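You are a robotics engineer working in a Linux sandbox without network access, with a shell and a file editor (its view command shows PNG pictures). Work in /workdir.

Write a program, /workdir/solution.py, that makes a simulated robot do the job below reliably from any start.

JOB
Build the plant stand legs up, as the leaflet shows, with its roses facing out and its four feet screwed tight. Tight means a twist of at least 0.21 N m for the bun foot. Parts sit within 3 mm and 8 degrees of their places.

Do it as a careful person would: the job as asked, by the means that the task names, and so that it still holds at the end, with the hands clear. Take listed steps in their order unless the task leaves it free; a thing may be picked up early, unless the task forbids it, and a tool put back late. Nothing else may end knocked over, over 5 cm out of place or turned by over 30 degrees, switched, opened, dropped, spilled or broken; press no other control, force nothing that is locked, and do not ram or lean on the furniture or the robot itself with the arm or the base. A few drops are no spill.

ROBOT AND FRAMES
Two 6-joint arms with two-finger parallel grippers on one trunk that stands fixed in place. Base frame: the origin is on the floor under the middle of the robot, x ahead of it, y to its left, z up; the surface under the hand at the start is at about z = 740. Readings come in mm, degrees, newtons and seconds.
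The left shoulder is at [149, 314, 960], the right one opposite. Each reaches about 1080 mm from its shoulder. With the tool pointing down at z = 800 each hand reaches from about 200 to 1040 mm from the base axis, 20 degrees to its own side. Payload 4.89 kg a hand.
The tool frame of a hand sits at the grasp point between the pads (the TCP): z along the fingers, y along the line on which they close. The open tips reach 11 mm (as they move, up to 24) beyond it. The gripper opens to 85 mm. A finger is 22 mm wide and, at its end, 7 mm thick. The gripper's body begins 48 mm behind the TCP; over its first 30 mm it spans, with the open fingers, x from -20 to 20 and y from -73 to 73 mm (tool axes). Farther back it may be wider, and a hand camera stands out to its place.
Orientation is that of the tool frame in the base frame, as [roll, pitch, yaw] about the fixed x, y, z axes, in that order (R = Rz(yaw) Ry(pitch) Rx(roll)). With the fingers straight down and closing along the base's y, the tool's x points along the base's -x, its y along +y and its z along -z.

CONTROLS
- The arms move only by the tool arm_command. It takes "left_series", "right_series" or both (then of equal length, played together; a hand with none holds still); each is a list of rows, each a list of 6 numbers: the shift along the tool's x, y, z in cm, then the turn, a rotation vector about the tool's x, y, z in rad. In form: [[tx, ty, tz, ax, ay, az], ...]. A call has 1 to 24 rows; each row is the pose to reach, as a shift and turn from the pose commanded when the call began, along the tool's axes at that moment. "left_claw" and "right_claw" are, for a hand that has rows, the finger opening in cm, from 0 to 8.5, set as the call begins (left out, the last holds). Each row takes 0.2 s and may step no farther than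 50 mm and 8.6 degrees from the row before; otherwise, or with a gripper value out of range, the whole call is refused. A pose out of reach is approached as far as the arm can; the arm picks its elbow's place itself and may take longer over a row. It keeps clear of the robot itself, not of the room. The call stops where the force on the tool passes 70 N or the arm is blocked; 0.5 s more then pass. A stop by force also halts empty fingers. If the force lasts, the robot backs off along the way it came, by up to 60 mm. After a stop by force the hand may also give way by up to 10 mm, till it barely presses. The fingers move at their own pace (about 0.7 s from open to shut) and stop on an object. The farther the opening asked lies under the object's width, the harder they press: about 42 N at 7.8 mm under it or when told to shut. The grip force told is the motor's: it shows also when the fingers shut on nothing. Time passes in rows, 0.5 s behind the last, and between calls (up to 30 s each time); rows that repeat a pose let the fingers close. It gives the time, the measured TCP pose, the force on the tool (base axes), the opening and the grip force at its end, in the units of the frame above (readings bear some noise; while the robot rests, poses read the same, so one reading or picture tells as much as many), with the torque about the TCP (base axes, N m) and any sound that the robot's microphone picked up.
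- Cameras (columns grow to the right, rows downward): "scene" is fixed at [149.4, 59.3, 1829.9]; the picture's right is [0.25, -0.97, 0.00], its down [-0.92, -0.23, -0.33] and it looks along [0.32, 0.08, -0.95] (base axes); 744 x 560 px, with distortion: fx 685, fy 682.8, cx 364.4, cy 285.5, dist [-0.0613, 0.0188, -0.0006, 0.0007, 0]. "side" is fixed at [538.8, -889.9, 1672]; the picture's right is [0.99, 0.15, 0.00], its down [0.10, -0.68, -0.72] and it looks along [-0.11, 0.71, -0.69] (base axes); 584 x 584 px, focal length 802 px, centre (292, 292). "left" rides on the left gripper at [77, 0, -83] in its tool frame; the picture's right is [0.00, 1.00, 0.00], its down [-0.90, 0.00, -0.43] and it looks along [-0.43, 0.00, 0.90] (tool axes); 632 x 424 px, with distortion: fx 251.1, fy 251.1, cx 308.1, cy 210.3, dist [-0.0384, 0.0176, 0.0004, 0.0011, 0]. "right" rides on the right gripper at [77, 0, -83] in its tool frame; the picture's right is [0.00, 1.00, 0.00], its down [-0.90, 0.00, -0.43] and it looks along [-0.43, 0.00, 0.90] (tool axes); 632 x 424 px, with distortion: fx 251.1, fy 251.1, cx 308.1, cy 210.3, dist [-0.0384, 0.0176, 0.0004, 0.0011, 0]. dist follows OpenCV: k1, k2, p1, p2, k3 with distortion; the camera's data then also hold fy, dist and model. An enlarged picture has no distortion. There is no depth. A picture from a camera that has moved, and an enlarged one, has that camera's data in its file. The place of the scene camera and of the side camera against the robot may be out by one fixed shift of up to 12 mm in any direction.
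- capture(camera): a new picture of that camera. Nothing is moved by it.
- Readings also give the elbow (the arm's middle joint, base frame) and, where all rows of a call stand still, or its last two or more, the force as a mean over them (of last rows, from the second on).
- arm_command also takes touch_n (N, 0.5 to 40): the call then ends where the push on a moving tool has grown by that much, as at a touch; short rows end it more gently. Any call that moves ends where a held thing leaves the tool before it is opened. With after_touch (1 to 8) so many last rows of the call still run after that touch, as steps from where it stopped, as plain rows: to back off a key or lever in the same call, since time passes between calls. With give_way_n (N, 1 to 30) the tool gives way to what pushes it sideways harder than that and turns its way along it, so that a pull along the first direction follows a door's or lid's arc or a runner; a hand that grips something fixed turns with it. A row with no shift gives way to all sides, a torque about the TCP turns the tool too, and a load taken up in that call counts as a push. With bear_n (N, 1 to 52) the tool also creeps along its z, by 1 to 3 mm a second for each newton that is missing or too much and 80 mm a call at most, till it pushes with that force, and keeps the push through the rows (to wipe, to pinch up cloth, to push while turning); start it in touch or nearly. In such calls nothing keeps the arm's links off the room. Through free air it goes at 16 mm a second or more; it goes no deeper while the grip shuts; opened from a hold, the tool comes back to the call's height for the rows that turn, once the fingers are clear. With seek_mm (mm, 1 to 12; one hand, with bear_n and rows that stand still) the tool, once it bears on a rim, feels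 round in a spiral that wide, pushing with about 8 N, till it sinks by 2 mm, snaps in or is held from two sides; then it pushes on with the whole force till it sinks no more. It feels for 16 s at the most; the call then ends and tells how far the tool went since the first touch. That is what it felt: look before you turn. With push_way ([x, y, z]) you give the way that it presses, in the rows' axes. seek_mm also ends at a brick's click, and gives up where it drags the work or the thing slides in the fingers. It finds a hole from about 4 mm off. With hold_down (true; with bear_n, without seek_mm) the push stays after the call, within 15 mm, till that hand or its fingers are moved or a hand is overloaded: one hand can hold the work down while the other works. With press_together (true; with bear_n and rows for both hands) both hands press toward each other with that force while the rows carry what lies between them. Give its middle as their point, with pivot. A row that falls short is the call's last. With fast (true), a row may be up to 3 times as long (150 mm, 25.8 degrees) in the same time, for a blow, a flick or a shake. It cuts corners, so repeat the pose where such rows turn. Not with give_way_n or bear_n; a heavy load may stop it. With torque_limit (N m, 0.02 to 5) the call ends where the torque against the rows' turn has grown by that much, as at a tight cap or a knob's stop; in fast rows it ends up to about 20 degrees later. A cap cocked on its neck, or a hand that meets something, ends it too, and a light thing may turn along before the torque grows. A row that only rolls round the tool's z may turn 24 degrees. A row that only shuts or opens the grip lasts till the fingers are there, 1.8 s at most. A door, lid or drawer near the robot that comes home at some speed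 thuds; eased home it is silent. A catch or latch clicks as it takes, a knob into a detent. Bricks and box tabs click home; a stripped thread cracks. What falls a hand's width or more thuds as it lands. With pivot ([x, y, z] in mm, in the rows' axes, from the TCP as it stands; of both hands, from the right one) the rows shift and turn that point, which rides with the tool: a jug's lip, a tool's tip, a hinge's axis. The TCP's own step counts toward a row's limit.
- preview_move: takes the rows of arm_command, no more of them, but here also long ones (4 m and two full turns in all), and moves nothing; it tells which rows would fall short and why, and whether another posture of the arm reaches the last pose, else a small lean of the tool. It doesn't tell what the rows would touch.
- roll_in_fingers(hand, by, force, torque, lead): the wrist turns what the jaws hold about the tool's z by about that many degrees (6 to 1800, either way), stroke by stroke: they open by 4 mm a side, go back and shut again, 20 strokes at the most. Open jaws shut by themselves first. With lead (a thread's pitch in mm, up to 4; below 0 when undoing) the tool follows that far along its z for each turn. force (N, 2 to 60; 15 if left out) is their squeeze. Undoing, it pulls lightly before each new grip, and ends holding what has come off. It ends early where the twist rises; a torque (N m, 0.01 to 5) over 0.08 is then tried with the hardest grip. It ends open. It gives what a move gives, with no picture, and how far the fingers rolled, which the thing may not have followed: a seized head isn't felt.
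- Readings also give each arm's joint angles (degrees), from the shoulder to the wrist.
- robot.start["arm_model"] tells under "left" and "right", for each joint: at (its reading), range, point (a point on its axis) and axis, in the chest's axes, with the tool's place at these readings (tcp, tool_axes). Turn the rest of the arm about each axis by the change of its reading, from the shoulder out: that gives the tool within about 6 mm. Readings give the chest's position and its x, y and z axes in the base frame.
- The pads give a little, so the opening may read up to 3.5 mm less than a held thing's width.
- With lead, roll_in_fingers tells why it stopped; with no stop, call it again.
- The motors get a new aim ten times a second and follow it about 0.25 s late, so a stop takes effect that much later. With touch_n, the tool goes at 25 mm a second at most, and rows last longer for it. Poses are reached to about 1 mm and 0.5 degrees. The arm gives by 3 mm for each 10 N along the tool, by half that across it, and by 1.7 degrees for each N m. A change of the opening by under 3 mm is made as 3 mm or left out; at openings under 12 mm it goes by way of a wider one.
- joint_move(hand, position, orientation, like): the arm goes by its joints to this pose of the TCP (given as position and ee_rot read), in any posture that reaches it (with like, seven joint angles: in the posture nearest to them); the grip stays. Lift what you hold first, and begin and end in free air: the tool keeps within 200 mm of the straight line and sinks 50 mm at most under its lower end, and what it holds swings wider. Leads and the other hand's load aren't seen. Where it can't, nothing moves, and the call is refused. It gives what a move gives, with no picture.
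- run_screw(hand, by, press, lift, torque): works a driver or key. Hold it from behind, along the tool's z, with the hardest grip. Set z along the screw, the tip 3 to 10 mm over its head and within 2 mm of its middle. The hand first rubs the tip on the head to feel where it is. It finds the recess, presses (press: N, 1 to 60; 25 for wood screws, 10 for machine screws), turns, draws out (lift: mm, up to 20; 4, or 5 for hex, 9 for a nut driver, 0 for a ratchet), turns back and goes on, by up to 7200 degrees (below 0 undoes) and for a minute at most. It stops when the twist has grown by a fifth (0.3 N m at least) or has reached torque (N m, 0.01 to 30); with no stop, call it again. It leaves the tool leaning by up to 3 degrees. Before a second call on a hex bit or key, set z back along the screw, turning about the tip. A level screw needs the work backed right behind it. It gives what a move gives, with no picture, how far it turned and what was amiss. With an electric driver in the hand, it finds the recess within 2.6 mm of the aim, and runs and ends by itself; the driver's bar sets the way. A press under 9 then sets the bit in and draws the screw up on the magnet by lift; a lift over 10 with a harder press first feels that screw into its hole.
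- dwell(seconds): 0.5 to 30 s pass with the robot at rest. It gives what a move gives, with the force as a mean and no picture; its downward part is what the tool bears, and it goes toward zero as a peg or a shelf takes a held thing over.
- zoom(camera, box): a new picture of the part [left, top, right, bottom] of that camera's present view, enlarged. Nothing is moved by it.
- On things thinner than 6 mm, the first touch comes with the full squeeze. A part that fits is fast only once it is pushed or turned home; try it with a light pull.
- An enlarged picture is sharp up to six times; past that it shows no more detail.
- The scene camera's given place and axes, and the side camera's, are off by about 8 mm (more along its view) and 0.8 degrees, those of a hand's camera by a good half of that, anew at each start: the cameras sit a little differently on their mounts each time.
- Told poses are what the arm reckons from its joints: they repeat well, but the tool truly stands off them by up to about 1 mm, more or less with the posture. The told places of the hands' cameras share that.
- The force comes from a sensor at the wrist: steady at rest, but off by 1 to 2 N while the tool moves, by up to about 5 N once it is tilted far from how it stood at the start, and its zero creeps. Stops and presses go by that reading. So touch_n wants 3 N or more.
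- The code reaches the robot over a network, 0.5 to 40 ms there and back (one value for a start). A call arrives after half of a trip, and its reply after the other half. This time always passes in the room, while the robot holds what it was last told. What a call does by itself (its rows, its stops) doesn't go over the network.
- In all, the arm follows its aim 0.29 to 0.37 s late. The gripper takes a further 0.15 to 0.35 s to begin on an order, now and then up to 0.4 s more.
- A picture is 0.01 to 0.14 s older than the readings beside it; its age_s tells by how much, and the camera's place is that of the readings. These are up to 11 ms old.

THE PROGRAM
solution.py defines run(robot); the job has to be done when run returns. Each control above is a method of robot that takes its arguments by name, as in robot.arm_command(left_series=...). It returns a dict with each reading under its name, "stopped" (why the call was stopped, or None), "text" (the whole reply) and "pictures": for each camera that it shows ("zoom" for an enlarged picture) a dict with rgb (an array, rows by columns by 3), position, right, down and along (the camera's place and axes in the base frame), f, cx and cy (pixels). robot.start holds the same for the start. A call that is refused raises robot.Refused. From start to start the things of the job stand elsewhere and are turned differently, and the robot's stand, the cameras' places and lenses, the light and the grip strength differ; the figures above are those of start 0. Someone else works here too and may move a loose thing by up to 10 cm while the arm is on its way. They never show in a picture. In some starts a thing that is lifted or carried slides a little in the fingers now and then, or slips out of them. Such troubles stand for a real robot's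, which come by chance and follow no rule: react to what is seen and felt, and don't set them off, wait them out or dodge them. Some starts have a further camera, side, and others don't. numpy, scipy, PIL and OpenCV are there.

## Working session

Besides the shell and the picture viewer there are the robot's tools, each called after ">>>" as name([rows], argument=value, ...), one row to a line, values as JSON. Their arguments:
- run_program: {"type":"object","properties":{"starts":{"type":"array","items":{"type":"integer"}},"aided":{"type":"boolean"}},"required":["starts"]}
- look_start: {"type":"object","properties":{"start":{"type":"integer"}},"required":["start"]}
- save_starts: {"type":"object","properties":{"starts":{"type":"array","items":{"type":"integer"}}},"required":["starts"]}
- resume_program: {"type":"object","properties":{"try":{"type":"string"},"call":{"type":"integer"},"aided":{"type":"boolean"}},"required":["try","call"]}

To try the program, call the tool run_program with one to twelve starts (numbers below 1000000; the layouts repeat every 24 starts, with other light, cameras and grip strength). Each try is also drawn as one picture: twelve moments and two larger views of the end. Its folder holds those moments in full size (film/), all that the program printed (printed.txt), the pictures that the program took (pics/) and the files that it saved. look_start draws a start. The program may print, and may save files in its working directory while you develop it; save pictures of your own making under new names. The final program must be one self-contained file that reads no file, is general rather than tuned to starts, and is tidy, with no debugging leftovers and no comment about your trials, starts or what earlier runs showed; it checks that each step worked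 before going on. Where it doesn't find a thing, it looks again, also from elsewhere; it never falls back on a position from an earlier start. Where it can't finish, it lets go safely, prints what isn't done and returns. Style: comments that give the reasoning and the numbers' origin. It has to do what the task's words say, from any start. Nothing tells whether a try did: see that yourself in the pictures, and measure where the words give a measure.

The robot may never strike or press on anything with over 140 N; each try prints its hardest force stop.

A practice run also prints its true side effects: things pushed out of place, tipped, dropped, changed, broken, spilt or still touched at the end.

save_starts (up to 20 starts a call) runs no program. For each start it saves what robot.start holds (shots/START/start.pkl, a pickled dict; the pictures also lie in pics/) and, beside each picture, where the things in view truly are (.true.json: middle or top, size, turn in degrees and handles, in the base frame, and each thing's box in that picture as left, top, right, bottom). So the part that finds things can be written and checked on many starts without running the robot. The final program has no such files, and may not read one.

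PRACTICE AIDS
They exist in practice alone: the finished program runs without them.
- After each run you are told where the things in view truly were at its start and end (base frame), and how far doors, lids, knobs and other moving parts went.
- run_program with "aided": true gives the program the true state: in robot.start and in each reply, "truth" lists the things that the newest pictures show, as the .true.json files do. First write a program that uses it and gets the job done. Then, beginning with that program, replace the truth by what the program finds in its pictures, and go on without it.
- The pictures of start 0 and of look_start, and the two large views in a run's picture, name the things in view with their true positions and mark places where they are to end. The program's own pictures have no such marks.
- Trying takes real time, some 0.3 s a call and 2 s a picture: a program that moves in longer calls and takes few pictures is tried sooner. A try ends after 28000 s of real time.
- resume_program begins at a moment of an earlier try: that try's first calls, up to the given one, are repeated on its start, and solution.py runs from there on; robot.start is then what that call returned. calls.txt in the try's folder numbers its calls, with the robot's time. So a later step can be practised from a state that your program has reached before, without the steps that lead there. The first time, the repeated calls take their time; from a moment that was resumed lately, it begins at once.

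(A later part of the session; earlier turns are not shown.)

```bash
cd /workdir; cat src/50_rig.py src/60_bench.py
```

```text
# ---------------------------------------------------------------- commanding the robot

class Trouble(Exception):
    """A step did not go as planned."""


class Rig:
    """The robot's controls, with the last readings and each hand's commanded pose."""

    def __init__(self, robot):
        self.robot, self.reading = robot, dict(robot.start)
        self.arms = {hand: Arm(hand, robot.start) for hand in HANDS}
        self.aim = {hand: self.pose(hand) for hand in HANDS}
        self.mounts = {camera: np.eye(4) for camera in HANDS + ("scene",)}
        self.lenses = {camera: View(camera, robot.start["pictures"][camera], self.mounts) for camera in self.mounts}
        # Where each hand's camera is told to sit in the tool frame.
        self.seats = {hand: inverse(self.aim[hand]) @ self.lenses[hand].told for hand in HANDS}

    def pose(self, hand):
        T = shift(*self.reading[hand + "_position"])
        T[:3, :3] = Rotation.from_euler("xyz", self.reading[hand + "_ee_rot"], degrees=True).as_matrix()
        return T

    def joints(self, hand):
        # The third of the seven angles belongs to a joint that this arm doesn't have.
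        return np.delete(self.reading[hand + "_joint angles"], 2)

    def opening(self, hand):
        return self.reading[hand + "_opening"]

    def force(self, hand):
        return np.array(self.reading[hand + "_ft_force"])

    def balls(self, hand):
        return self.arms[hand].place(self.joints(hand))[1][0]

    def call(self, control, **arguments):
        reply = getattr(self.robot, control)(**arguments)
        self.reading.update(reply)
        return reply

    def play(self, hand, poses, opening=None, **options):
        """Pass through tool poses; gives the reason for a stop, or None."""
        # A call takes 24 rows; 21 rows of 8 degrees keep its rotation vectors under half a turn.
        for first in range(0, len(poses), 21):
            rows = poses[first:first + 21]
            arguments = {hand + "_series": [(to_twist(inverse(self.aim[hand]) @ T) / [10, 10, 10, 1, 1, 1]).tolist() for T in rows]}
            if opening is not None:
                arguments[hand + "_claw"] = float(opening) / 10
            stopped = self.call("arm_command", **arguments, **options)["stopped"]
            # The arm follows its aim to about 1 mm; after a stop or a larger miss, go on from where it is.
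            miss, twist = apart(rows[-1], self.pose(hand))
            self.aim[hand] = self.pose(hand) if stopped or miss > 2.5 or twist > 1.5 else rows[-1]
            if stopped:
                return stopped
            if miss > 8 or twist > 5:
                return "fell short"
        return None

    def glide(self, hand, goal, stride=25.0, **options):
        """Move the tool in a straight line; gives the reason for a stop, or None."""
        start = self.aim[hand]
        distance, angle = apart(start, goal)
        n = int(max(distance / stride, angle / 7.5)) + 1
        return self.play(hand, [blend(start, goal, (k + 1) / n) for k in range(n)], **options)

    def grip(self, hand, opening):
        """Open or shut the fingers and wait for them; gives the opening reached."""
        self.play(hand, [self.aim[hand]], opening)
        for _ in range(4):
            before = self.opening(hand)
            self.play(hand, [self.aim[hand]])
            if abs(self.opening(hand) - before) < 0.5:
                break
        return self.opening(hand)

    def follow(self, hand, way, goal, opening=None):
        """Go through a list of joint angles and end at the pose that the last of them stands for."""
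        Q = np.vstack([np.linspace(a, b, int(np.abs(b - a).max() * 2) + 2) for a, b in zip(way, way[1:])])
        poses = self.arms[hand].place(Q)[0]
        # Rows of at most 38 mm and 7.5 degrees, and a short first and last one for a soft start and stop.
        steps = np.array([apart(A, B) for A, B in zip(poses, poses[1:])])
        progress = np.r_[0, np.cumsum(np.maximum((steps / [34, 6.5]).max(1), np.abs(np.diff(Q, axis=0)).max(1) / 8))]
        n = int(progress[-1]) + 1
        marks = (np.arange(n) + 0.5) / n * progress[-1]
        rows = [poses[k] for k in np.searchsorted(progress, marks)]
        stopped = self.play(hand, rows + [goal], opening)
        if stopped:
            raise Trouble(f"the {hand} arm stopped on its way: {stopped}")

    def lens(self, camera, tool=None):
        """The camera's whole view, without a new picture; a hand's camera as it is with the tool there."""
        view = self.lenses[camera]
        if camera in HANDS:
            view.told = (self.pose(camera) if tool is None else tool) @ self.seats[camera]
        return view

    def look(self, camera, points=None):
        """A new picture: the whole view, or enlarged so that it just holds these points."""
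        if points is None:
            picture = self.robot.capture(camera=camera)["pictures"][camera]
        else:
            lens = self.lens(camera)
            size = np.array(lens.rgb.shape[1::-1], float)
            uv = np.clip(lens.project(points), 0, size)
            # Pictures gain no detail beyond six times.
            half = size / 2 * np.clip((np.ptp(uv, axis=0) / size).max(), 1 / 6, 1)
            middle = np.clip((uv.min(0) + uv.max(0)) / 2, half, size - half)
            picture = self._zoom(camera, middle - half, middle + half)
        return self._view(camera, picture)

    def _view(self, camera, picture):
        """A picture's view, with the parts of the robot that are in the way marked."""
        view = View(camera, picture, self.mounts)
        if camera in HANDS:
            view.tool = view.told @ inverse(self.seats[camera])
            view.cover_fingers(self.opening(camera), 1.5)
        else:
            for ball in np.vstack([self.balls(hand) for hand in HANDS]):
                view.cover(ball[:3] + ring_marks(0, 0, 0, ball[3] + 12, 1, 12)[:, :3] @ view.pose[:3, :3].T)
        return view

    def _zoom(self, camera, low, high):
        return self.robot.zoom(camera=camera, box=np.r_[low, high].tolist())["pictures"]["zoom"]

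    def mosaic(self, points, zoom=2.6):
        """One large scene picture, pieced together from enlarged ones that cover these points."""
        lens = self.lens("scene")
        size = np.array(lens.rgb.shape[1::-1], float)
        uv = lens.project(points[lens.shows(points, 0)])
        low, high = np.maximum(uv.min(0) - 10, 0), np.minimum(uv.max(0) + 10, size)
        tile = size / zoom
        counts = np.ceil((high - low) / (tile - 8)).astype(int)
        canvas = None
        for corner in itertools.product(*(np.linspace(a, b, n) for a, b, n in zip(low, high - tile, counts))):
            corner = np.clip(corner, 0, size - tile)
            if not np.any(np.all((uv > corner) & (uv < corner + tile), 1)):
                continue
            piece = self._zoom("scene", corner, corner + tile)
            if canvas is None:
                # Enlarged pictures share the camera's axes, so they differ only by scale and shift.
                centre = (lens.centre - low + 12) * zoom
                canvas = dict(piece, f=lens.focal[0] * zoom, cx=centre[0], cy=centre[1])
                canvas["open"] = np.zeros(((high - low + 24) * zoom).astype(int)[::-1], np.uint8)
                canvas["rgb"] = np.zeros(canvas["open"].shape + (3,), np.uint8)
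            scale = canvas["f"] / piece["f"]
            offset = centre - 0.5 - scale * (np.array([piece["cx"], piece["cy"]]) - 0.5)
            for layer, content in (("rgb", piece["rgb"]), ("open", np.ones(piece["rgb"].shape[:2], np.uint8))):
                cv2.warpAffine(np.ascontiguousarray(content), np.c_[scale * np.eye(2), offset], canvas["open"].shape[::-1],
                               canvas[layer], cv2.INTER_LINEAR, cv2.BORDER_TRANSPARENT)
        canvas["open"] = cv2.erode(canvas["open"], np.ones((9, 9), np.uint8))
        return self._view("scene", canvas)


# ---------------------------------------------------------------- the bench
# Its frame lies at the top's front left corner, x toward the back wall; the top stretches along -y.

TABLE_HEIGHT, BENCH_DEPTH = 740.0, 600.0
KIT_WIDTH = 1000.0      # the stretch of the bench, from its left end, on which parts are looked for
BACK_ROW = 375.0        # leaflets stand behind this line
BENCH = Shape(boxes=[box(0, BENCH_DEPTH, -1600, 0, -30, 0)], step=12, bevel=1.0)
WALLS = Shape(hidden=[box(BENCH_DEPTH, 900, -2500, 300, -800, 1500), box(-1500, 900, 0, 300, -800, 1500)])
# Until the things on the bench are known, all of it counts as filled to the rods' or a leaflet's height.
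UNKNOWN = Shape(hidden=[box(0, BENCH_DEPTH, -1600, 0, 0, ROD_TIP), box(BACK_ROW, BENCH_DEPTH, -1600, 0, 0, 265)])
BEYOND = Shape(hidden=[box(0, BENCH_DEPTH, -1600, -KIT_WIDTH, 0, 120), box(BACK_ROW, BENCH_DEPTH, -1600, -KIT_WIDTH, 0, 265)])


def grid(xs, ys, z=0.0):
    return np.stack(np.broadcast_arrays(xs[:, None], ys[None, :], z), -1)


def kit_area(bench, step=25.0, z=0.0):
    return apply(bench, grid(np.arange(0, BENCH_DEPTH + 1, step), np.arange(-KIT_WIDTH, 1, step), z).reshape(-1, 3))


def ramp(values, low, high):
    return np.clip((values - low) / (high - low), 0, 1)


def tones(rgb):
    """Shade, warmth and greenness as logarithms, in which a change of the light is a mere offset."""
    return np.log(rgb + 8) @ np.array([[1 / 3, 1, -0.5], [1 / 3, 0, 1], [1 / 3, -1, -0.5]], np.float32)


def behind(eye, points, balls):
    """Which points a set of balls hides from the eye; there may be several sets."""
    offset = (balls[..., :3] - eye).astype(np.float32)
    along = offset @ unit(points - eye).astype(np.float32).T
    return np.any(along ** 2 > np.sum(offset ** 2, -1, keepdims=True) - balls[..., 3:] ** 2, -2)


def find_bench(view):
    """Where the top's own colour ends along three sides, with brighter, warmer walls at the left and behind."""
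    rows, columns = view.rgb.shape[:2]
    middle = tones(view.rgb[rows // 4:-rows // 4, columns // 4:-columns // 4]).reshape(-1, 3)
    middle = middle[middle[:, 0] < np.median(middle[:, 0])]
    top = np.median(middle[middle[:, 1] < np.median(middle[:, 1])], 0)

    def search(frames, xs, ys, strictness):
        step = xs[1] - xs[0]
        depth, length, best = round(BENCH_DEPTH / step), int(900 / step), []
        for frame in frames:
            points = apply(frame, grid(xs, ys))
            tone, seen = tones(view.colours(points)) - top, view.clear(points)
            like_top = cv2.blur(np.float32(norm(tone * [1.2, 12, 12]) < 1), (3, 3)) * seen
            along_x, along_y = (np.roll(tone, -1, k) - np.roll(tone, 1, k) for k in (0, 1))
            end = np.clip(along_y @ [2.5, 4, 0] - 0.15, 0, 1) * np.roll(like_top, 2, 1)
            back = np.clip(along_x @ [2.5, 4, 0] - 0.15, 0, 1) * np.roll(like_top, 2, 0)
            front = np.clip(5 * np.abs(along_x[..., 0]) - 0.3, 0, 1) * np.roll(like_top, -2, 0)
            # The leaflet's edges are long bright steps too, but more of the top lies beyond them.
            beyond = strictness * cv2.blur(like_top, (5, 5))
            end, back = end - np.roll(beyond, -6, 1), back - np.roll(beyond, -6, 0)
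            end, back, front = np.cumsum(end * seen, 0), np.cumsum(back * seen, 1), np.cumsum(front * seen, 1)
            back, front = (sums[:, length:] - sums[:, :-length] for sums in (back, front))
            merit = (end[depth:] - end[:-depth])[:, length:] + back[depth:] + 0.7 * front[:-depth]
            i, j = np.unravel_index(merit.argmax(), merit.shape)
            best.append((merit[i, j], frame @ shift(xs[i], ys[j + length])))
        return max(best, key=lambda b: b[0])[1]

    rough = search([shift(z=TABLE_HEIGHT) @ turn("z", a) for a in range(-70, 71, 2)],
                   np.arange(-100, 1500, 10.0), np.arange(-900, 1300, 10.0), 1.5)
    return search([rough @ turn("z", a) for a in np.arange(-2, 2.1, 0.25)],
                  np.arange(-30, 630, 3.0), np.arange(-930, 30, 3.0), 0.0)


def rest_poses(arm, other, bench, eye):
    """Tool poses and joint angles for an idle arm, best first: out of the scene camera's and the other arm's way."""
    def reachable(which, points):
        poses = [hand_pose(p, heading(which.base * which.mirror - p)) for p in points]
        return [(T, q) for T in poses for q in [which.solve(T)] if q is not None]

    base = shift(*(arm.base * arm.mirror)[:2])
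    found = reachable(arm, [apply(base @ turn("z", bearing), [radius, 0, z]) for bearing, radius, z in
                            itertools.product(range(-120, 121, 15), (260, 330, 420, 520), (1000, 1070, 1150))])
    balls = arm.place([q for _, q in found])[1]
    hidden = behind(eye, np.vstack([kit_area(bench, 50), kit_area(bench, 100, 100)]), balls).mean(1)
    work = kit_area(bench, 130, 150)
    work = reachable(other, work[apply(inverse(bench), work)[:, 0] < BACK_ROW + 30])
    crowding = np.zeros(len(found))
    for _, q in work:
        crowding += ramp(-ball_gap(balls[:, 6::2], other.place(q)[1][0, 6::2]), -110, -40) / len(work)
    toward = norm(np.array([T[:2, 3] for T, _ in found]) - apply(bench, [200, -450, 0])[:2])
    return [found[k] for k in np.argsort(3000 * hidden + 600 * crowding + 0.1 * toward)]
```

```bash
cd /workdir; cat src/65_survey.py src/70_site.py
```

```text
# ---------------------------------------------------------------- finding things in a picture

class Kind:
    """A kind of thing: its shape and paint, how many there are, and the ways in which it can rest.

    A rest is (tilts, period): turns that give about the same outline, and after how many degrees
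    about the vertical that outline repeats (0 for a round one). The first rest is the usual one.
    `least` is the share of its lines that a picture has to show for the thing to count as found.
    """

    def __init__(self, name, shape, paint, count, rests, least=0.5):
        self.name, self.shape, self.paint, self.count, self.least = name, shape, paint, count, least
        self.skin = shape.skin(6)
        self.rests = [([self.resting(T) for T in tilts], period) for tilts, period in rests]

    def resting(self, tilt):
        """The pose, tilted so, that puts the middle over the origin and the lowest point at its height."""
        x, y, _ = apply(tilt, self.shape.middle * [0, 0, 1])
        return shift(-x, -y, -apply(tilt, self.shape.hull)[:, 2].min()) @ tilt


class Thing:
    def __init__(self, kind, pose, support=1.0):
        self.kind, self.shape, self.pose, self.support = kind, kind.shape, pose, support
        # Once the thing is built in: where it belongs and where it was seen, in the stand's frame.
        self.seat = self.place = None

    @property
    def middle(self):
        return apply(self.pose, self.shape.middle)

    def solid(self, margin):
        return EASEL if self.kind is SHEET else self.shape, self.pose, margin


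def spun(tilts, *angles):
    return [turn("z", a) @ T for T in tilts for a in angles]


LEVEL, FLIPPED = np.eye(4), turn("x", 180)
RAIL_FLIP = shift(z=RAIL_HEIGHT) @ FLIPPED
TOP = Kind("top", STAND, "top", 1, [([LEVEL], 90)])
PEGS = Kind("peg board", PEG_BOARD, "wood", 1, [([LEVEL], 90)], 0.3)
RACKS = Kind("rack", RACK, "wood", 1, [([LEVEL], 180)], 0.25)
SHEET = Kind("leaflet", LEAFLET, "white", 1, [([turn("z", -90) @ turn("x", LEAFLET_SLOPE)], 360)])
BLOCKS = Kind("corner block", BLOCK, "white", 4,
              [([LEVEL], 90), (spun([turn("x", 90), turn("x", -90)], 0, 180), 180)], 0.6)
APRONS = Kind("apron", APRON, "white", 4, [([LEVEL], 180), ([turn("x", -90), turn("x", 90)], 180)])
# A leg lies on its beads, its narrow end 3 degrees down.
LEGS = Kind("leg", LEG, "white", 4, [([LEVEL], 0), (spun([turn("y", 92.5)], 0, 180), 180), ([FLIPPED], 0)], 0.48)
RAILS = Kind("cross rail", RAIL, "green", 2, [([LEVEL], 180), (spun([turn("x", 90)], 0, 180), 180)])
FEET = Kind("bun foot", FOOT, "white", 4, [([LEVEL], 0), ([FLIPPED], 0), ([turn("y", 90)], 360)], 0.66)
PARTS = (BLOCKS, APRONS, LEGS, RAILS, FEET)


class TopView:
    """A picture laid out flat on the bench and sorted by paint: +1 is that paint, -1 is not, 0 is not known."""

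    CELL, ORIGIN = 1.5, np.array([-30.0, -KIT_WIDTH])

    def __init__(self, view, bench):
        self.view, self.bench = view, bench
        cells = grid(np.arange(-30, BENCH_DEPTH + 30, self.CELL), np.arange(-KIT_WIDTH, 30, self.CELL))
        points = apply(bench, cells)
        self.seen = view.clear(points) & (view.pixel(points) < 2.3) & (BENCH.distance(cells - [0, 0, 15]) < -3)
        tone = tones(view.colours(points))
        shade, warmth, green = np.moveaxis(tone - self._top_tone(tone), -1, 0)
        # Measured against the bench: white paint is about 0.15 warmer, the top's pine 0.37, the holders' wood 0.54.
        wood, painted = ramp(warmth, 0.32, 0.45), ramp(green, 0.07, 0.13)
        bright = ramp(shade + 1.5 * np.clip(warmth, 0, 0.2), 0.15, 0.45)
        # A white face in the shade is no brighter than the bench, but tinted otherwise.
        shaded = 0.55 * ramp(np.hypot(warmth, 2 * green), 0.04, 0.09)
        paints = {"white": np.maximum(bright * (1 - painted), shaded) * (1 - wood), "green": painted * (1 - wood),
                  "wood": wood, "top": bright * (1 - painted) * ramp(-warmth, -0.56, -0.48)}
        self.paints = {name: np.float32((2 * share - 1) * self.seen) for name, share in paints.items()}
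        self.paints["wood"][paints["white"] > 0.5] = 0
        # Shadows darken the bench but hardly tint it.
        self.strange = self.seen & ((shade > 0.3) | (shade < -0.9) | (np.hypot(warmth / 2, green) > 0.1))

    def _top_tone(self, tone):
        """The tone that the bare bench has round each cell, followed from its shaded parts into the lamp's light."""
        coarse, seen = tone[::4, ::4], self.seen[::4, ::4]
        if not seen.any():
            return tone
        local = usual = np.median(coarse[seen & (coarse[..., 0] <= np.percentile(coarse[seen][:, 0], 30))], 0)
        for darker, brighter in [(-1, 0.3)] + [(-0.35, 0.2)] * 6:
            off = coarse - local
            bare = seen & (norm(off[..., 1:]) < 0.07) & (off[..., 0] > darker) & (off[..., 0] < brighter)
            layers = np.float32(np.dstack([coarse, bare]) * bare[..., None])
            sums = cv2.GaussianBlur(layers, (0, 0), 4) + 0.03 * cv2.GaussianBlur(layers, (0, 0), 15)
            local = (sums[..., :3] + 1e-5 * usual) / (sums[..., 3:] + 1e-5)
        return cv2.resize(local, tone.shape[1::-1])

    def cell(self, points):
        """Row and column at which points show."""
        eye, points = apply(inverse(self.bench), self.view.eye), apply(inverse(self.bench), points)
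        flat = eye[:2] + (points[..., :2] - eye[:2]) * eye[2] / np.maximum(eye[2] - points[..., 2:], 20)
        return (flat - self.ORIGIN) / self.CELL

    def frame(self, cell):
        """A frame on the bench at a row and column."""
        return self.bench @ shift(*(self.ORIGIN + self.CELL * np.array(cell)))

    def draw(self, mask, shape, T, corner=(0, 0)):
        for piece in shape.pieces:
            outline = np.rint(16 * (self.cell(apply(T, piece)) - corner)[:, ::-1]).astype(np.int32)
            cv2.fillConvexPoly(mask, cv2.convexHull(outline), 1, shift=4)
        return mask

    def blank(self, thing):
        """What a known thing covers says nothing about others."""
        mask = self.draw(np.zeros(self.seen.shape, np.uint8), thing.shape, thing.pose)
        mask = cv2.dilate(mask, np.ones((3, 3), np.uint8)) > 0
        for name, paint in self.paints.items():
            # White parts stand on the wooden holders.
            if thing.kind.paint != "wood" or name == "wood":
                paint[mask] = 0
        self.strange &= cv2.dilate(np.uint8(mask), np.ones((7, 7), np.uint8)) == 0

    def patches(self, paint, least):
        """Bounds (rows, columns) of the patches of a paint that cover at least that area."""
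        mask = cv2.morphologyEx(np.uint8(self.paints[paint] > 0.2), cv2.MORPH_OPEN, np.ones((3, 3), np.uint8))
        # Aprons cut the rack into pieces.
        bridge = 33 if paint == "wood" else 3
        stats = cv2.connectedComponentsWithStats(cv2.dilate(mask, np.ones((bridge, bridge), np.uint8)))[2][1:]
        return [np.array([[y, x], [y + h, x + w]]) for x, y, w, h, area in stats if area * self.CELL ** 2 >= least]

    def match(self, kind, tilt, yaws, bounds):
        """The pose at which a thing's outline best covers its paint within bounds, and a merit up to 1."""
        middle, best = bounds.mean(0), (-1.0, None)
        for yaw in yaws:
            T = self.frame(middle) @ turn("z", yaw) @ tilt
            cells = self.cell(apply(T, kind.shape.hull))
            corner = np.floor(cells.min(0)) - 3
            inside = self.draw(np.zeros(np.int32(cells.max(0) - corner) + 5, np.uint8), kind.shape, T, corner)
            rim = cv2.dilate(inside, np.ones((5, 5), np.uint8)) - inside
            # The outline may slide till its middle is at the bounds' edge; a rim of other colours counts for it.
            size = np.array(inside.shape)
            low, high = bounds[0] - size // 2, bounds[1] + size // 2 + 1
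            window = cv2.getRectSubPix(self.paints[kind.paint], tuple((high - low)[::-1].tolist()),
                                       tuple(((low + high - 1) / 2)[::-1].tolist()))
            template = np.float32(0.7 * inside / inside.sum() - 0.3 * rim / rim.sum())
            _, merit, _, at = cv2.minMaxLoc(cv2.matchTemplate(window, template, cv2.TM_CCORR))
            if merit > best[0]:
                best = merit, self.frame(middle + low + at[::-1] - corner) @ turn("z", yaw)
        return best


def yaws_for(kind, period):
    """Yaws so close that the ends of the thing are never more than 3 mm off."""
    return np.linspace(0, period, int(np.radians(period) * kind.shape.radius / 6) + 1, endpoint=False)


def lying_freedom(mm, degrees):
    """A thing on a level surface can shift along it and turn about the vertical."""
    return spreads([mm, mm, 0.2], [0.1, 0.1, degrees])


def find_things(top, kinds, known, wanted, tumbled=False, refuted=()):
    """Explain the picture's patches, the likeliest first; adds to `known` and gives what it found.

    `wanted` maps each kind to how many are missing. With `tumbled`, rests other than the usual count too.
    `refuted` are things that a closer look has not borne out.
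    """
    found, tried, proposals = [], [], {}
    while True:
        offers = []
        for kind in (k for k in kinds if wanted[k] > sum(t.kind is k for t in found)):
            size = np.sort(np.ptp(kind.shape.bounds, axis=0))
            for bounds in top.patches(kind.paint, 0.3 * size[0] * size[1]):
                if norm(np.ptp(bounds, axis=0)) * top.CELL < 0.45 * size[1 + (size[2] > 100)]:
                    continue
                for n, (tilts, period) in enumerate(kind.rests if tumbled else kind.rests[:1 + (kind is LEGS)]):
                    key = (kind, n, bounds.tobytes())
                    if key not in proposals:
                        proposals[key] = top.match(kind, tilts[0], yaws_for(kind, period), bounds)
                    if proposals[key][0] > 0.25 and key not in tried:
                        offers.append((proposals[key][0], key, tilts, proposals[key][1]))
        if not offers:
            return found
        _, key, tilts, frame = max(offers, key=lambda offer: offer[0])
        # Several kinds may cover the same spot about equally well; their edges decide.
        rivals = [o for o in offers if norm(o[3][:2, 3] - frame[:2, 3]) < 40 and o[0] > proposals[key][0] - 0.15]
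        tried += [o[1] for o in rivals]
        thing = max((confirm(top.view, key[0], frame, tilts, known) for _, key, tilts, frame in rivals), key=lambda t: t.support)
        least = thing.kind.least + 0.25 * any(t.kind is thing.kind and norm(t.middle - thing.middle) < 12 for t in refuted)
        if thing.support > least and not any(overlap(thing, other) for other in known):
            found.append(thing)
            known.append(thing)
            top.blank(thing)
            tried = [k for k in tried if k not in [o[1] for o in rivals] or k[0] is thing.kind]


def overlap(a, b):
    shape, T, _ = b.solid(0.0)
    return shape.distance(apply(inverse(T) @ a.pose, a.shape.middle + 0.5 * (a.shape.hull - a.shape.middle))).min() < -3.5


def confirm(view, kind, frame, tilts, known):
    """The best edge fit of a thing whose outline shows at this frame on the bench."""
    for base in known:
        if base.kind in (TOP, PEGS, RACKS) and kind in PARTS:
            # What would cut into a board stands on it, and so is nearer to the camera than it seemed.
            board, skin = base.shape.boxes[0], apply(inverse(base.pose) @ frame @ tilts[0], kind.skin)
            if np.any(np.all((skin[:, :2] > board[0, :2] + 4) & (skin[:, :2] < board[1, :2] - 4), 1) & (skin[:, 2] < board[1, 2])):
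                ray = view.eye - frame[:3, 3]
                frame = shift(*ray * board[1, 2] / ray[2]) @ frame
                break
    others = screens(known, frame[:3, 3])
    return max((examine(view, kind, frame @ tilt, lying_freedom(4, 6), 5, others) for tilt in tilts), key=lambda t: t.support)


def examine(view, kind, T, freedom, reach, others):
    """Fit a loose thing to its edges, and again if it then proves to be turned the other way round."""
    T, support = fit([view], kind.shape, T, freedom, reach, others)
    turned = right_way_round(view, kind, T, others)
    if apart(T, turned)[1] > 1:
        T, support = fit([view], kind.shape, turned, freedom, 2.5, others)
    return Thing(kind, T, support)


def refit_held(views, shape, T, others, mm, degrees, reach):
    """Fit a part that sits between the pads, where it can only slide and turn; gives the proof and the pose."""
    pads = views[0].tool @ shift(z=12)
    T = fit(views, shape, T, spreads([mm, 0.6, mm], [0.4, degrees, 0.4]), reach, others, pads)[0]
    return Edges(views[0], shape, T, 1.2, others).proof(pads, [0, 2, 4]), T


def find_held(view, shape, T, others):
    """Look for a part in the fingers at pose T and wherever it may have slid or tipped to."""
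    def merit(proof, U):
        # The best of fifty starts gains a little by chance alone, and one camera tells depth poorly.
        return proof - 0.04 - 0.004 * sum(apart(inverse(T) @ pads, inverse(U) @ pads))

    pads = view.tool @ shift(z=12)
    proof, _ = refit_held([view], shape, T, others, 1.0, 1.0, 2.5)
    if proof > 0.9:
        return proof, T
    starts = [shift(z=-drop) @ pads @ turn("y", tip) @ inverse(pads) @ T for drop in range(-8, 29, 4) for tip in (-14, -7, 0, 7, 14)]
    moved = max((refit_held([view], shape, U, others, 2.0, 4.0, 3.5) for U in starts), key=lambda found: merit(*found))
    return moved if merit(*moved) > proof else (proof, T)


def screens(things, point, *without):
    """The solids that may hide what stands at a point."""
    return [t.solid(0.5) for t in things if t not in without and norm(t.middle - point) < t.shape.radius + 300]


def right_way_round(view, kind, T, others):
    """A part's outline hardly tells where its slots, its rose or its notch are; look at those alone."""
    if kind is BLOCKS and T[2, 2] > 0.7:
        return max((T @ turn("z", a) for a in (0, 90, 180, 270)), key=lambda U: Edges(view, SLOT_RIMS, U, 1.2, others).support())
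    if kind is APRONS:
        poses = [T, T @ turn("z", 180)]
        return poses[np.argmax([rose_sign(view, U, others) for U in poses])]
    if kind is RAILS and abs(T[2, 2]) > 0.7:
        upright = T if T[2, 2] > 0 else T @ RAIL_FLIP
        notched = shows_notch(view, upright, others)
        return T if notched is None else upright if notched else upright @ RAIL_FLIP
    return T


def rose_sign(view, T, others):
    """Above 0 where the rose's place shows pink, below 0 where it is in plain sight and doesn't."""
    points = apply(T, np.array(list(itertools.product(range(-6, 7, 2), (-7, -8, -9), range(14, 26, 2)))))
    seen = view.clear(points) & in_sight(view.eye, points, [(APRON_BODY, T, 0.0), *others])
    if seen.sum() < 12:
        return 0.0
    # The rose is 0.25 less green than the white paint round it.
    paint = np.median(tones(view.colours(apply(T, grid(np.arange(-48, 49, 4.0), np.array([-3.0, 3.0]), APRON_HEIGHT))))[..., 2])
    pink = paint - np.percentile(tones(view.colours(points[None, seen]))[0, :, 2], 15)
    return (pink - 0.08) * seen.mean()


def shows_notch(view, T, others):
    """Whether a rail's upper face has steps across it near its middle; None where that is hidden."""
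    x = np.arange(-45, 45.1, 0.5)
    points = apply(T, grid(x, np.arange(-4, 5.0), RAIL_HEIGHT))
    middle = (np.abs(x) > 6) & (np.abs(x) < 15)
    seen = view.clear(points[:, 4]) & in_sight(view.eye, points[:, 4], others)
    if not seen[middle].all():
        return None
    shade = tones(view.colours(points))[..., 0].mean(1)
    steps = np.abs(np.roll(shade, 2) - np.roll(shade, -2))
    return steps[middle].max() > 0.04 + 2 * np.median(steps[seen])


def find_top(view, bench):
    """The stand's top; a camera that isn't calibrated yet shows it a little too high, low or tilted."""
    top = TopView(view, bench)
    area = np.int32((np.array([[80, -KIT_WIDTH + 100], [BACK_ROW - 40, -100]]) - top.ORIGIN) / top.CELL)
    T = top.match(TOP, LEVEL, yaws_for(TOP, 90), area)[1]
    for reach in (8, 3):
        T, support = fit([view], STAND, T, spreads([8, 8, 10], [0.8, 0.8, 4]), reach)
    ray = view.eye - T[:3, 3]
    return Thing(TOP, shift(*T[:3, 3] + ray * (bench[2, 3] - T[2, 3]) / ray[2]) @ turn("z", heading(T[:3, 0])), support)


def find_leaflet(top):
    """The sheet's lower edge: bench in front, white behind it, over the sheet's width."""
    strip = Kind("strip", Shape(hidden=[box(0, 12, -210, 210, 0, 0.1)]), "white", 1, [])
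    bounds = np.int32((np.array([[BACK_ROW - 40, -800], [BACK_ROW + 90, -210]]) - top.ORIGIN) / top.CELL)
    _, frame = top.match(strip, LEVEL, np.arange(-10, 11), bounds)
    T = frame @ turn("z", -90) @ turn("x", LEAFLET_SLOPE)
    # Wipe out the printed lines, which would pass for the sheet's edges.
    plain = copy.copy(top.view)
    plain.rgb = cv2.morphologyEx(plain.rgb, cv2.MORPH_CLOSE, np.ones((9, 9), np.uint8))
    for reach in (14, 5):
        T, support = fit([plain], LEAFLET, T, lying_freedom(10, 1.5), reach)
    return Thing(SHEET, T, support)


def find_clutter(top):
    """Boxes round whatever else stands on the bench."""
    mask = cv2.morphologyEx(np.uint8(top.strange), cv2.MORPH_OPEN, np.ones((7, 7), np.uint8))
    boxes = []
    for x, y, w, h, area in cv2.connectedComponentsWithStats(mask)[2][1:]:
        (u0, v0), (u1, v1) = top.ORIGIN + top.CELL * np.array([[y, x], [y + h, x + w]])
        # One view doesn't tell heights: large things in the back row count as leaflets, the rest as jars.
        if area * top.CELL ** 2 > 300:
            boxes.append(box(u0, u1, v0, v1, 0, 265 if u1 > BACK_ROW + 60 and area * top.CELL ** 2 > 4000 else 65))
    return [(Shape(hidden=[b]), top.bench, 3.0) for b in boxes]


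# ---------------------------------------------------------------- what is known of the work place

class Load:
    """A part in a hand: its pose in the tool's frame, the hold it was taken with, and the pose it rested in."""

    def __init__(self, part, hold, seated):
        self.part, self.hold, self.seated, self.origin = part, hold, seated, part.pose

    def tool_for(self, pose):
        return pose @ inverse(self.seated)


class Site:
    """The bench and the things on it, as last seen."""

    def __init__(self, bench):
        self.bench, self.things = bench, []
        self.clutter = [(UNKNOWN, bench, 10.0)]
        # Until the scene camera is calibrated, its shift and turn can put the walls this far off.
        self.doubt = 30.0
        # The cells of the bench that the pictures of the last survey showed.
        self.seen = None
        # The Load that each hand carries.
        self.loads = {}
        # Things that were not there when a hand came for them.
        self.refuted = []

    @property
    def stand(self):
        return self.of(TOP)[0]

    def of(self, kind):
        return [t for t in self.things if t.kind is kind]

    def loose(self, *kinds):
        return [t for t in self.things if t.kind in kinds and t.seat is None and t not in self.carried()]

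    def carried(self):
        return [load.part for load in self.loads.values()]

    def built_in(self):
        return [t for t in self.things if t.seat is not None]

    def missing(self):
        return {kind: kind.count - len(self.of(kind)) for kind in (PEGS, RACKS) + PARTS}

    def solids(self, *without):
        """Everything that the arms keep clear of, each with a margin for how well its place is known."""
        solids = [(BENCH, self.bench, 1.0), (WALLS, self.bench, 5.0 + self.doubt), (BEYOND, self.bench, 5.0), (TRUNK, LEVEL, 10.0)]
        for thing in self.things:
            if thing not in without and thing not in self.carried():
                solids.append(thing.solid(1.5 if thing.kind is TOP or thing.seat is not None else 4.0 if thing.kind is SHEET else 2.5))
        return solids + self.clutter

    def screens(self, thing):
        return screens(self.things, thing.middle, thing)

    def move_stand(self, T):
        self.stand.pose = T
        for part in self.built_in():
            part.pose = T @ part.place

    def stands_still(self, view, thing):
        """Whether a view shows a thing where it was last seen; None where it shows too little of it."""
        others = self.screens(thing)
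        points = apply(thing.pose, thing.shape.hull)
        if view.pixel(thing.middle) > 1.5 or np.mean(view.clear(points) & in_sight(view.eye, points, others)) < 0.6:
            return None
        return fit([view], thing.shape, thing.pose, spreads([2, 2, 1], [0.3, 0.3, 2]), 3, others)[1] > 0.8 * thing.kind.least

    def take_in(self, view, tumbled):
        """Forget the things that have left their places, and find the missing ones; gives the view laid flat."""
        top = TopView(view, self.bench)
        if not self.of(SHEET):
            self.things.append(find_leaflet(top))
        for thing in self.loose(PEGS, RACKS, *PARTS):
            if self.stands_still(view, thing) is False:
                self.things.remove(thing)
        for thing in self.things:
            if thing not in self.carried():
                top.blank(thing)
        find_things(top, (PEGS, RACKS), self.things, self.missing())
        find_things(top, PARTS, self.things, self.missing(), tumbled, self.refuted)
        return top

    def free_spots(self, part):
        """Frames on the bare bench with the room round them, the roomiest near the stand first."""
        cells = grid(np.arange(40, BENCH_DEPTH - 40, 15.0), np.arange(-KIT_WIDTH + 40, -40, 15.0)).reshape(-1, 3)
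        index = np.int32((cells[:, :2] - TopView.ORIGIN) / TopView.CELL)
        cells = cells[self.seen[index[:, 0], index[:, 1]]]
        points = apply(self.bench, cells) + [0, 0, 4]
        room = np.minimum.reduce([cells[:, 0]] + [shape.distance(apply(inverse(T), points))
                                                  for shape, T, _ in self.solids(part) if shape is not BENCH])
        merit = np.minimum(room, part.shape.radius + 55) - 0.06 * norm(points - self.stand.pose[:3, 3])
        spots = []
        for k in np.argsort(-merit):
            if room[k] > 32 and all(norm(points[k, :2] - T[:2, 3]) > 50 for T in spots):
                spots.append(self.bench @ shift(*cells[k]))
        return spots

    def has_room(self, part, T):
        """Whether a part at this pose is well on the bench and clear of everything else."""
        points = apply(T, part.kind.skin)
        return apply(inverse(self.bench), points)[:, 0].min() > 15 and all(
            shape.distance(apply(inverse(U), points)).min() > 14 for shape, U, _ in self.solids(part) if shape is not BENCH)
```

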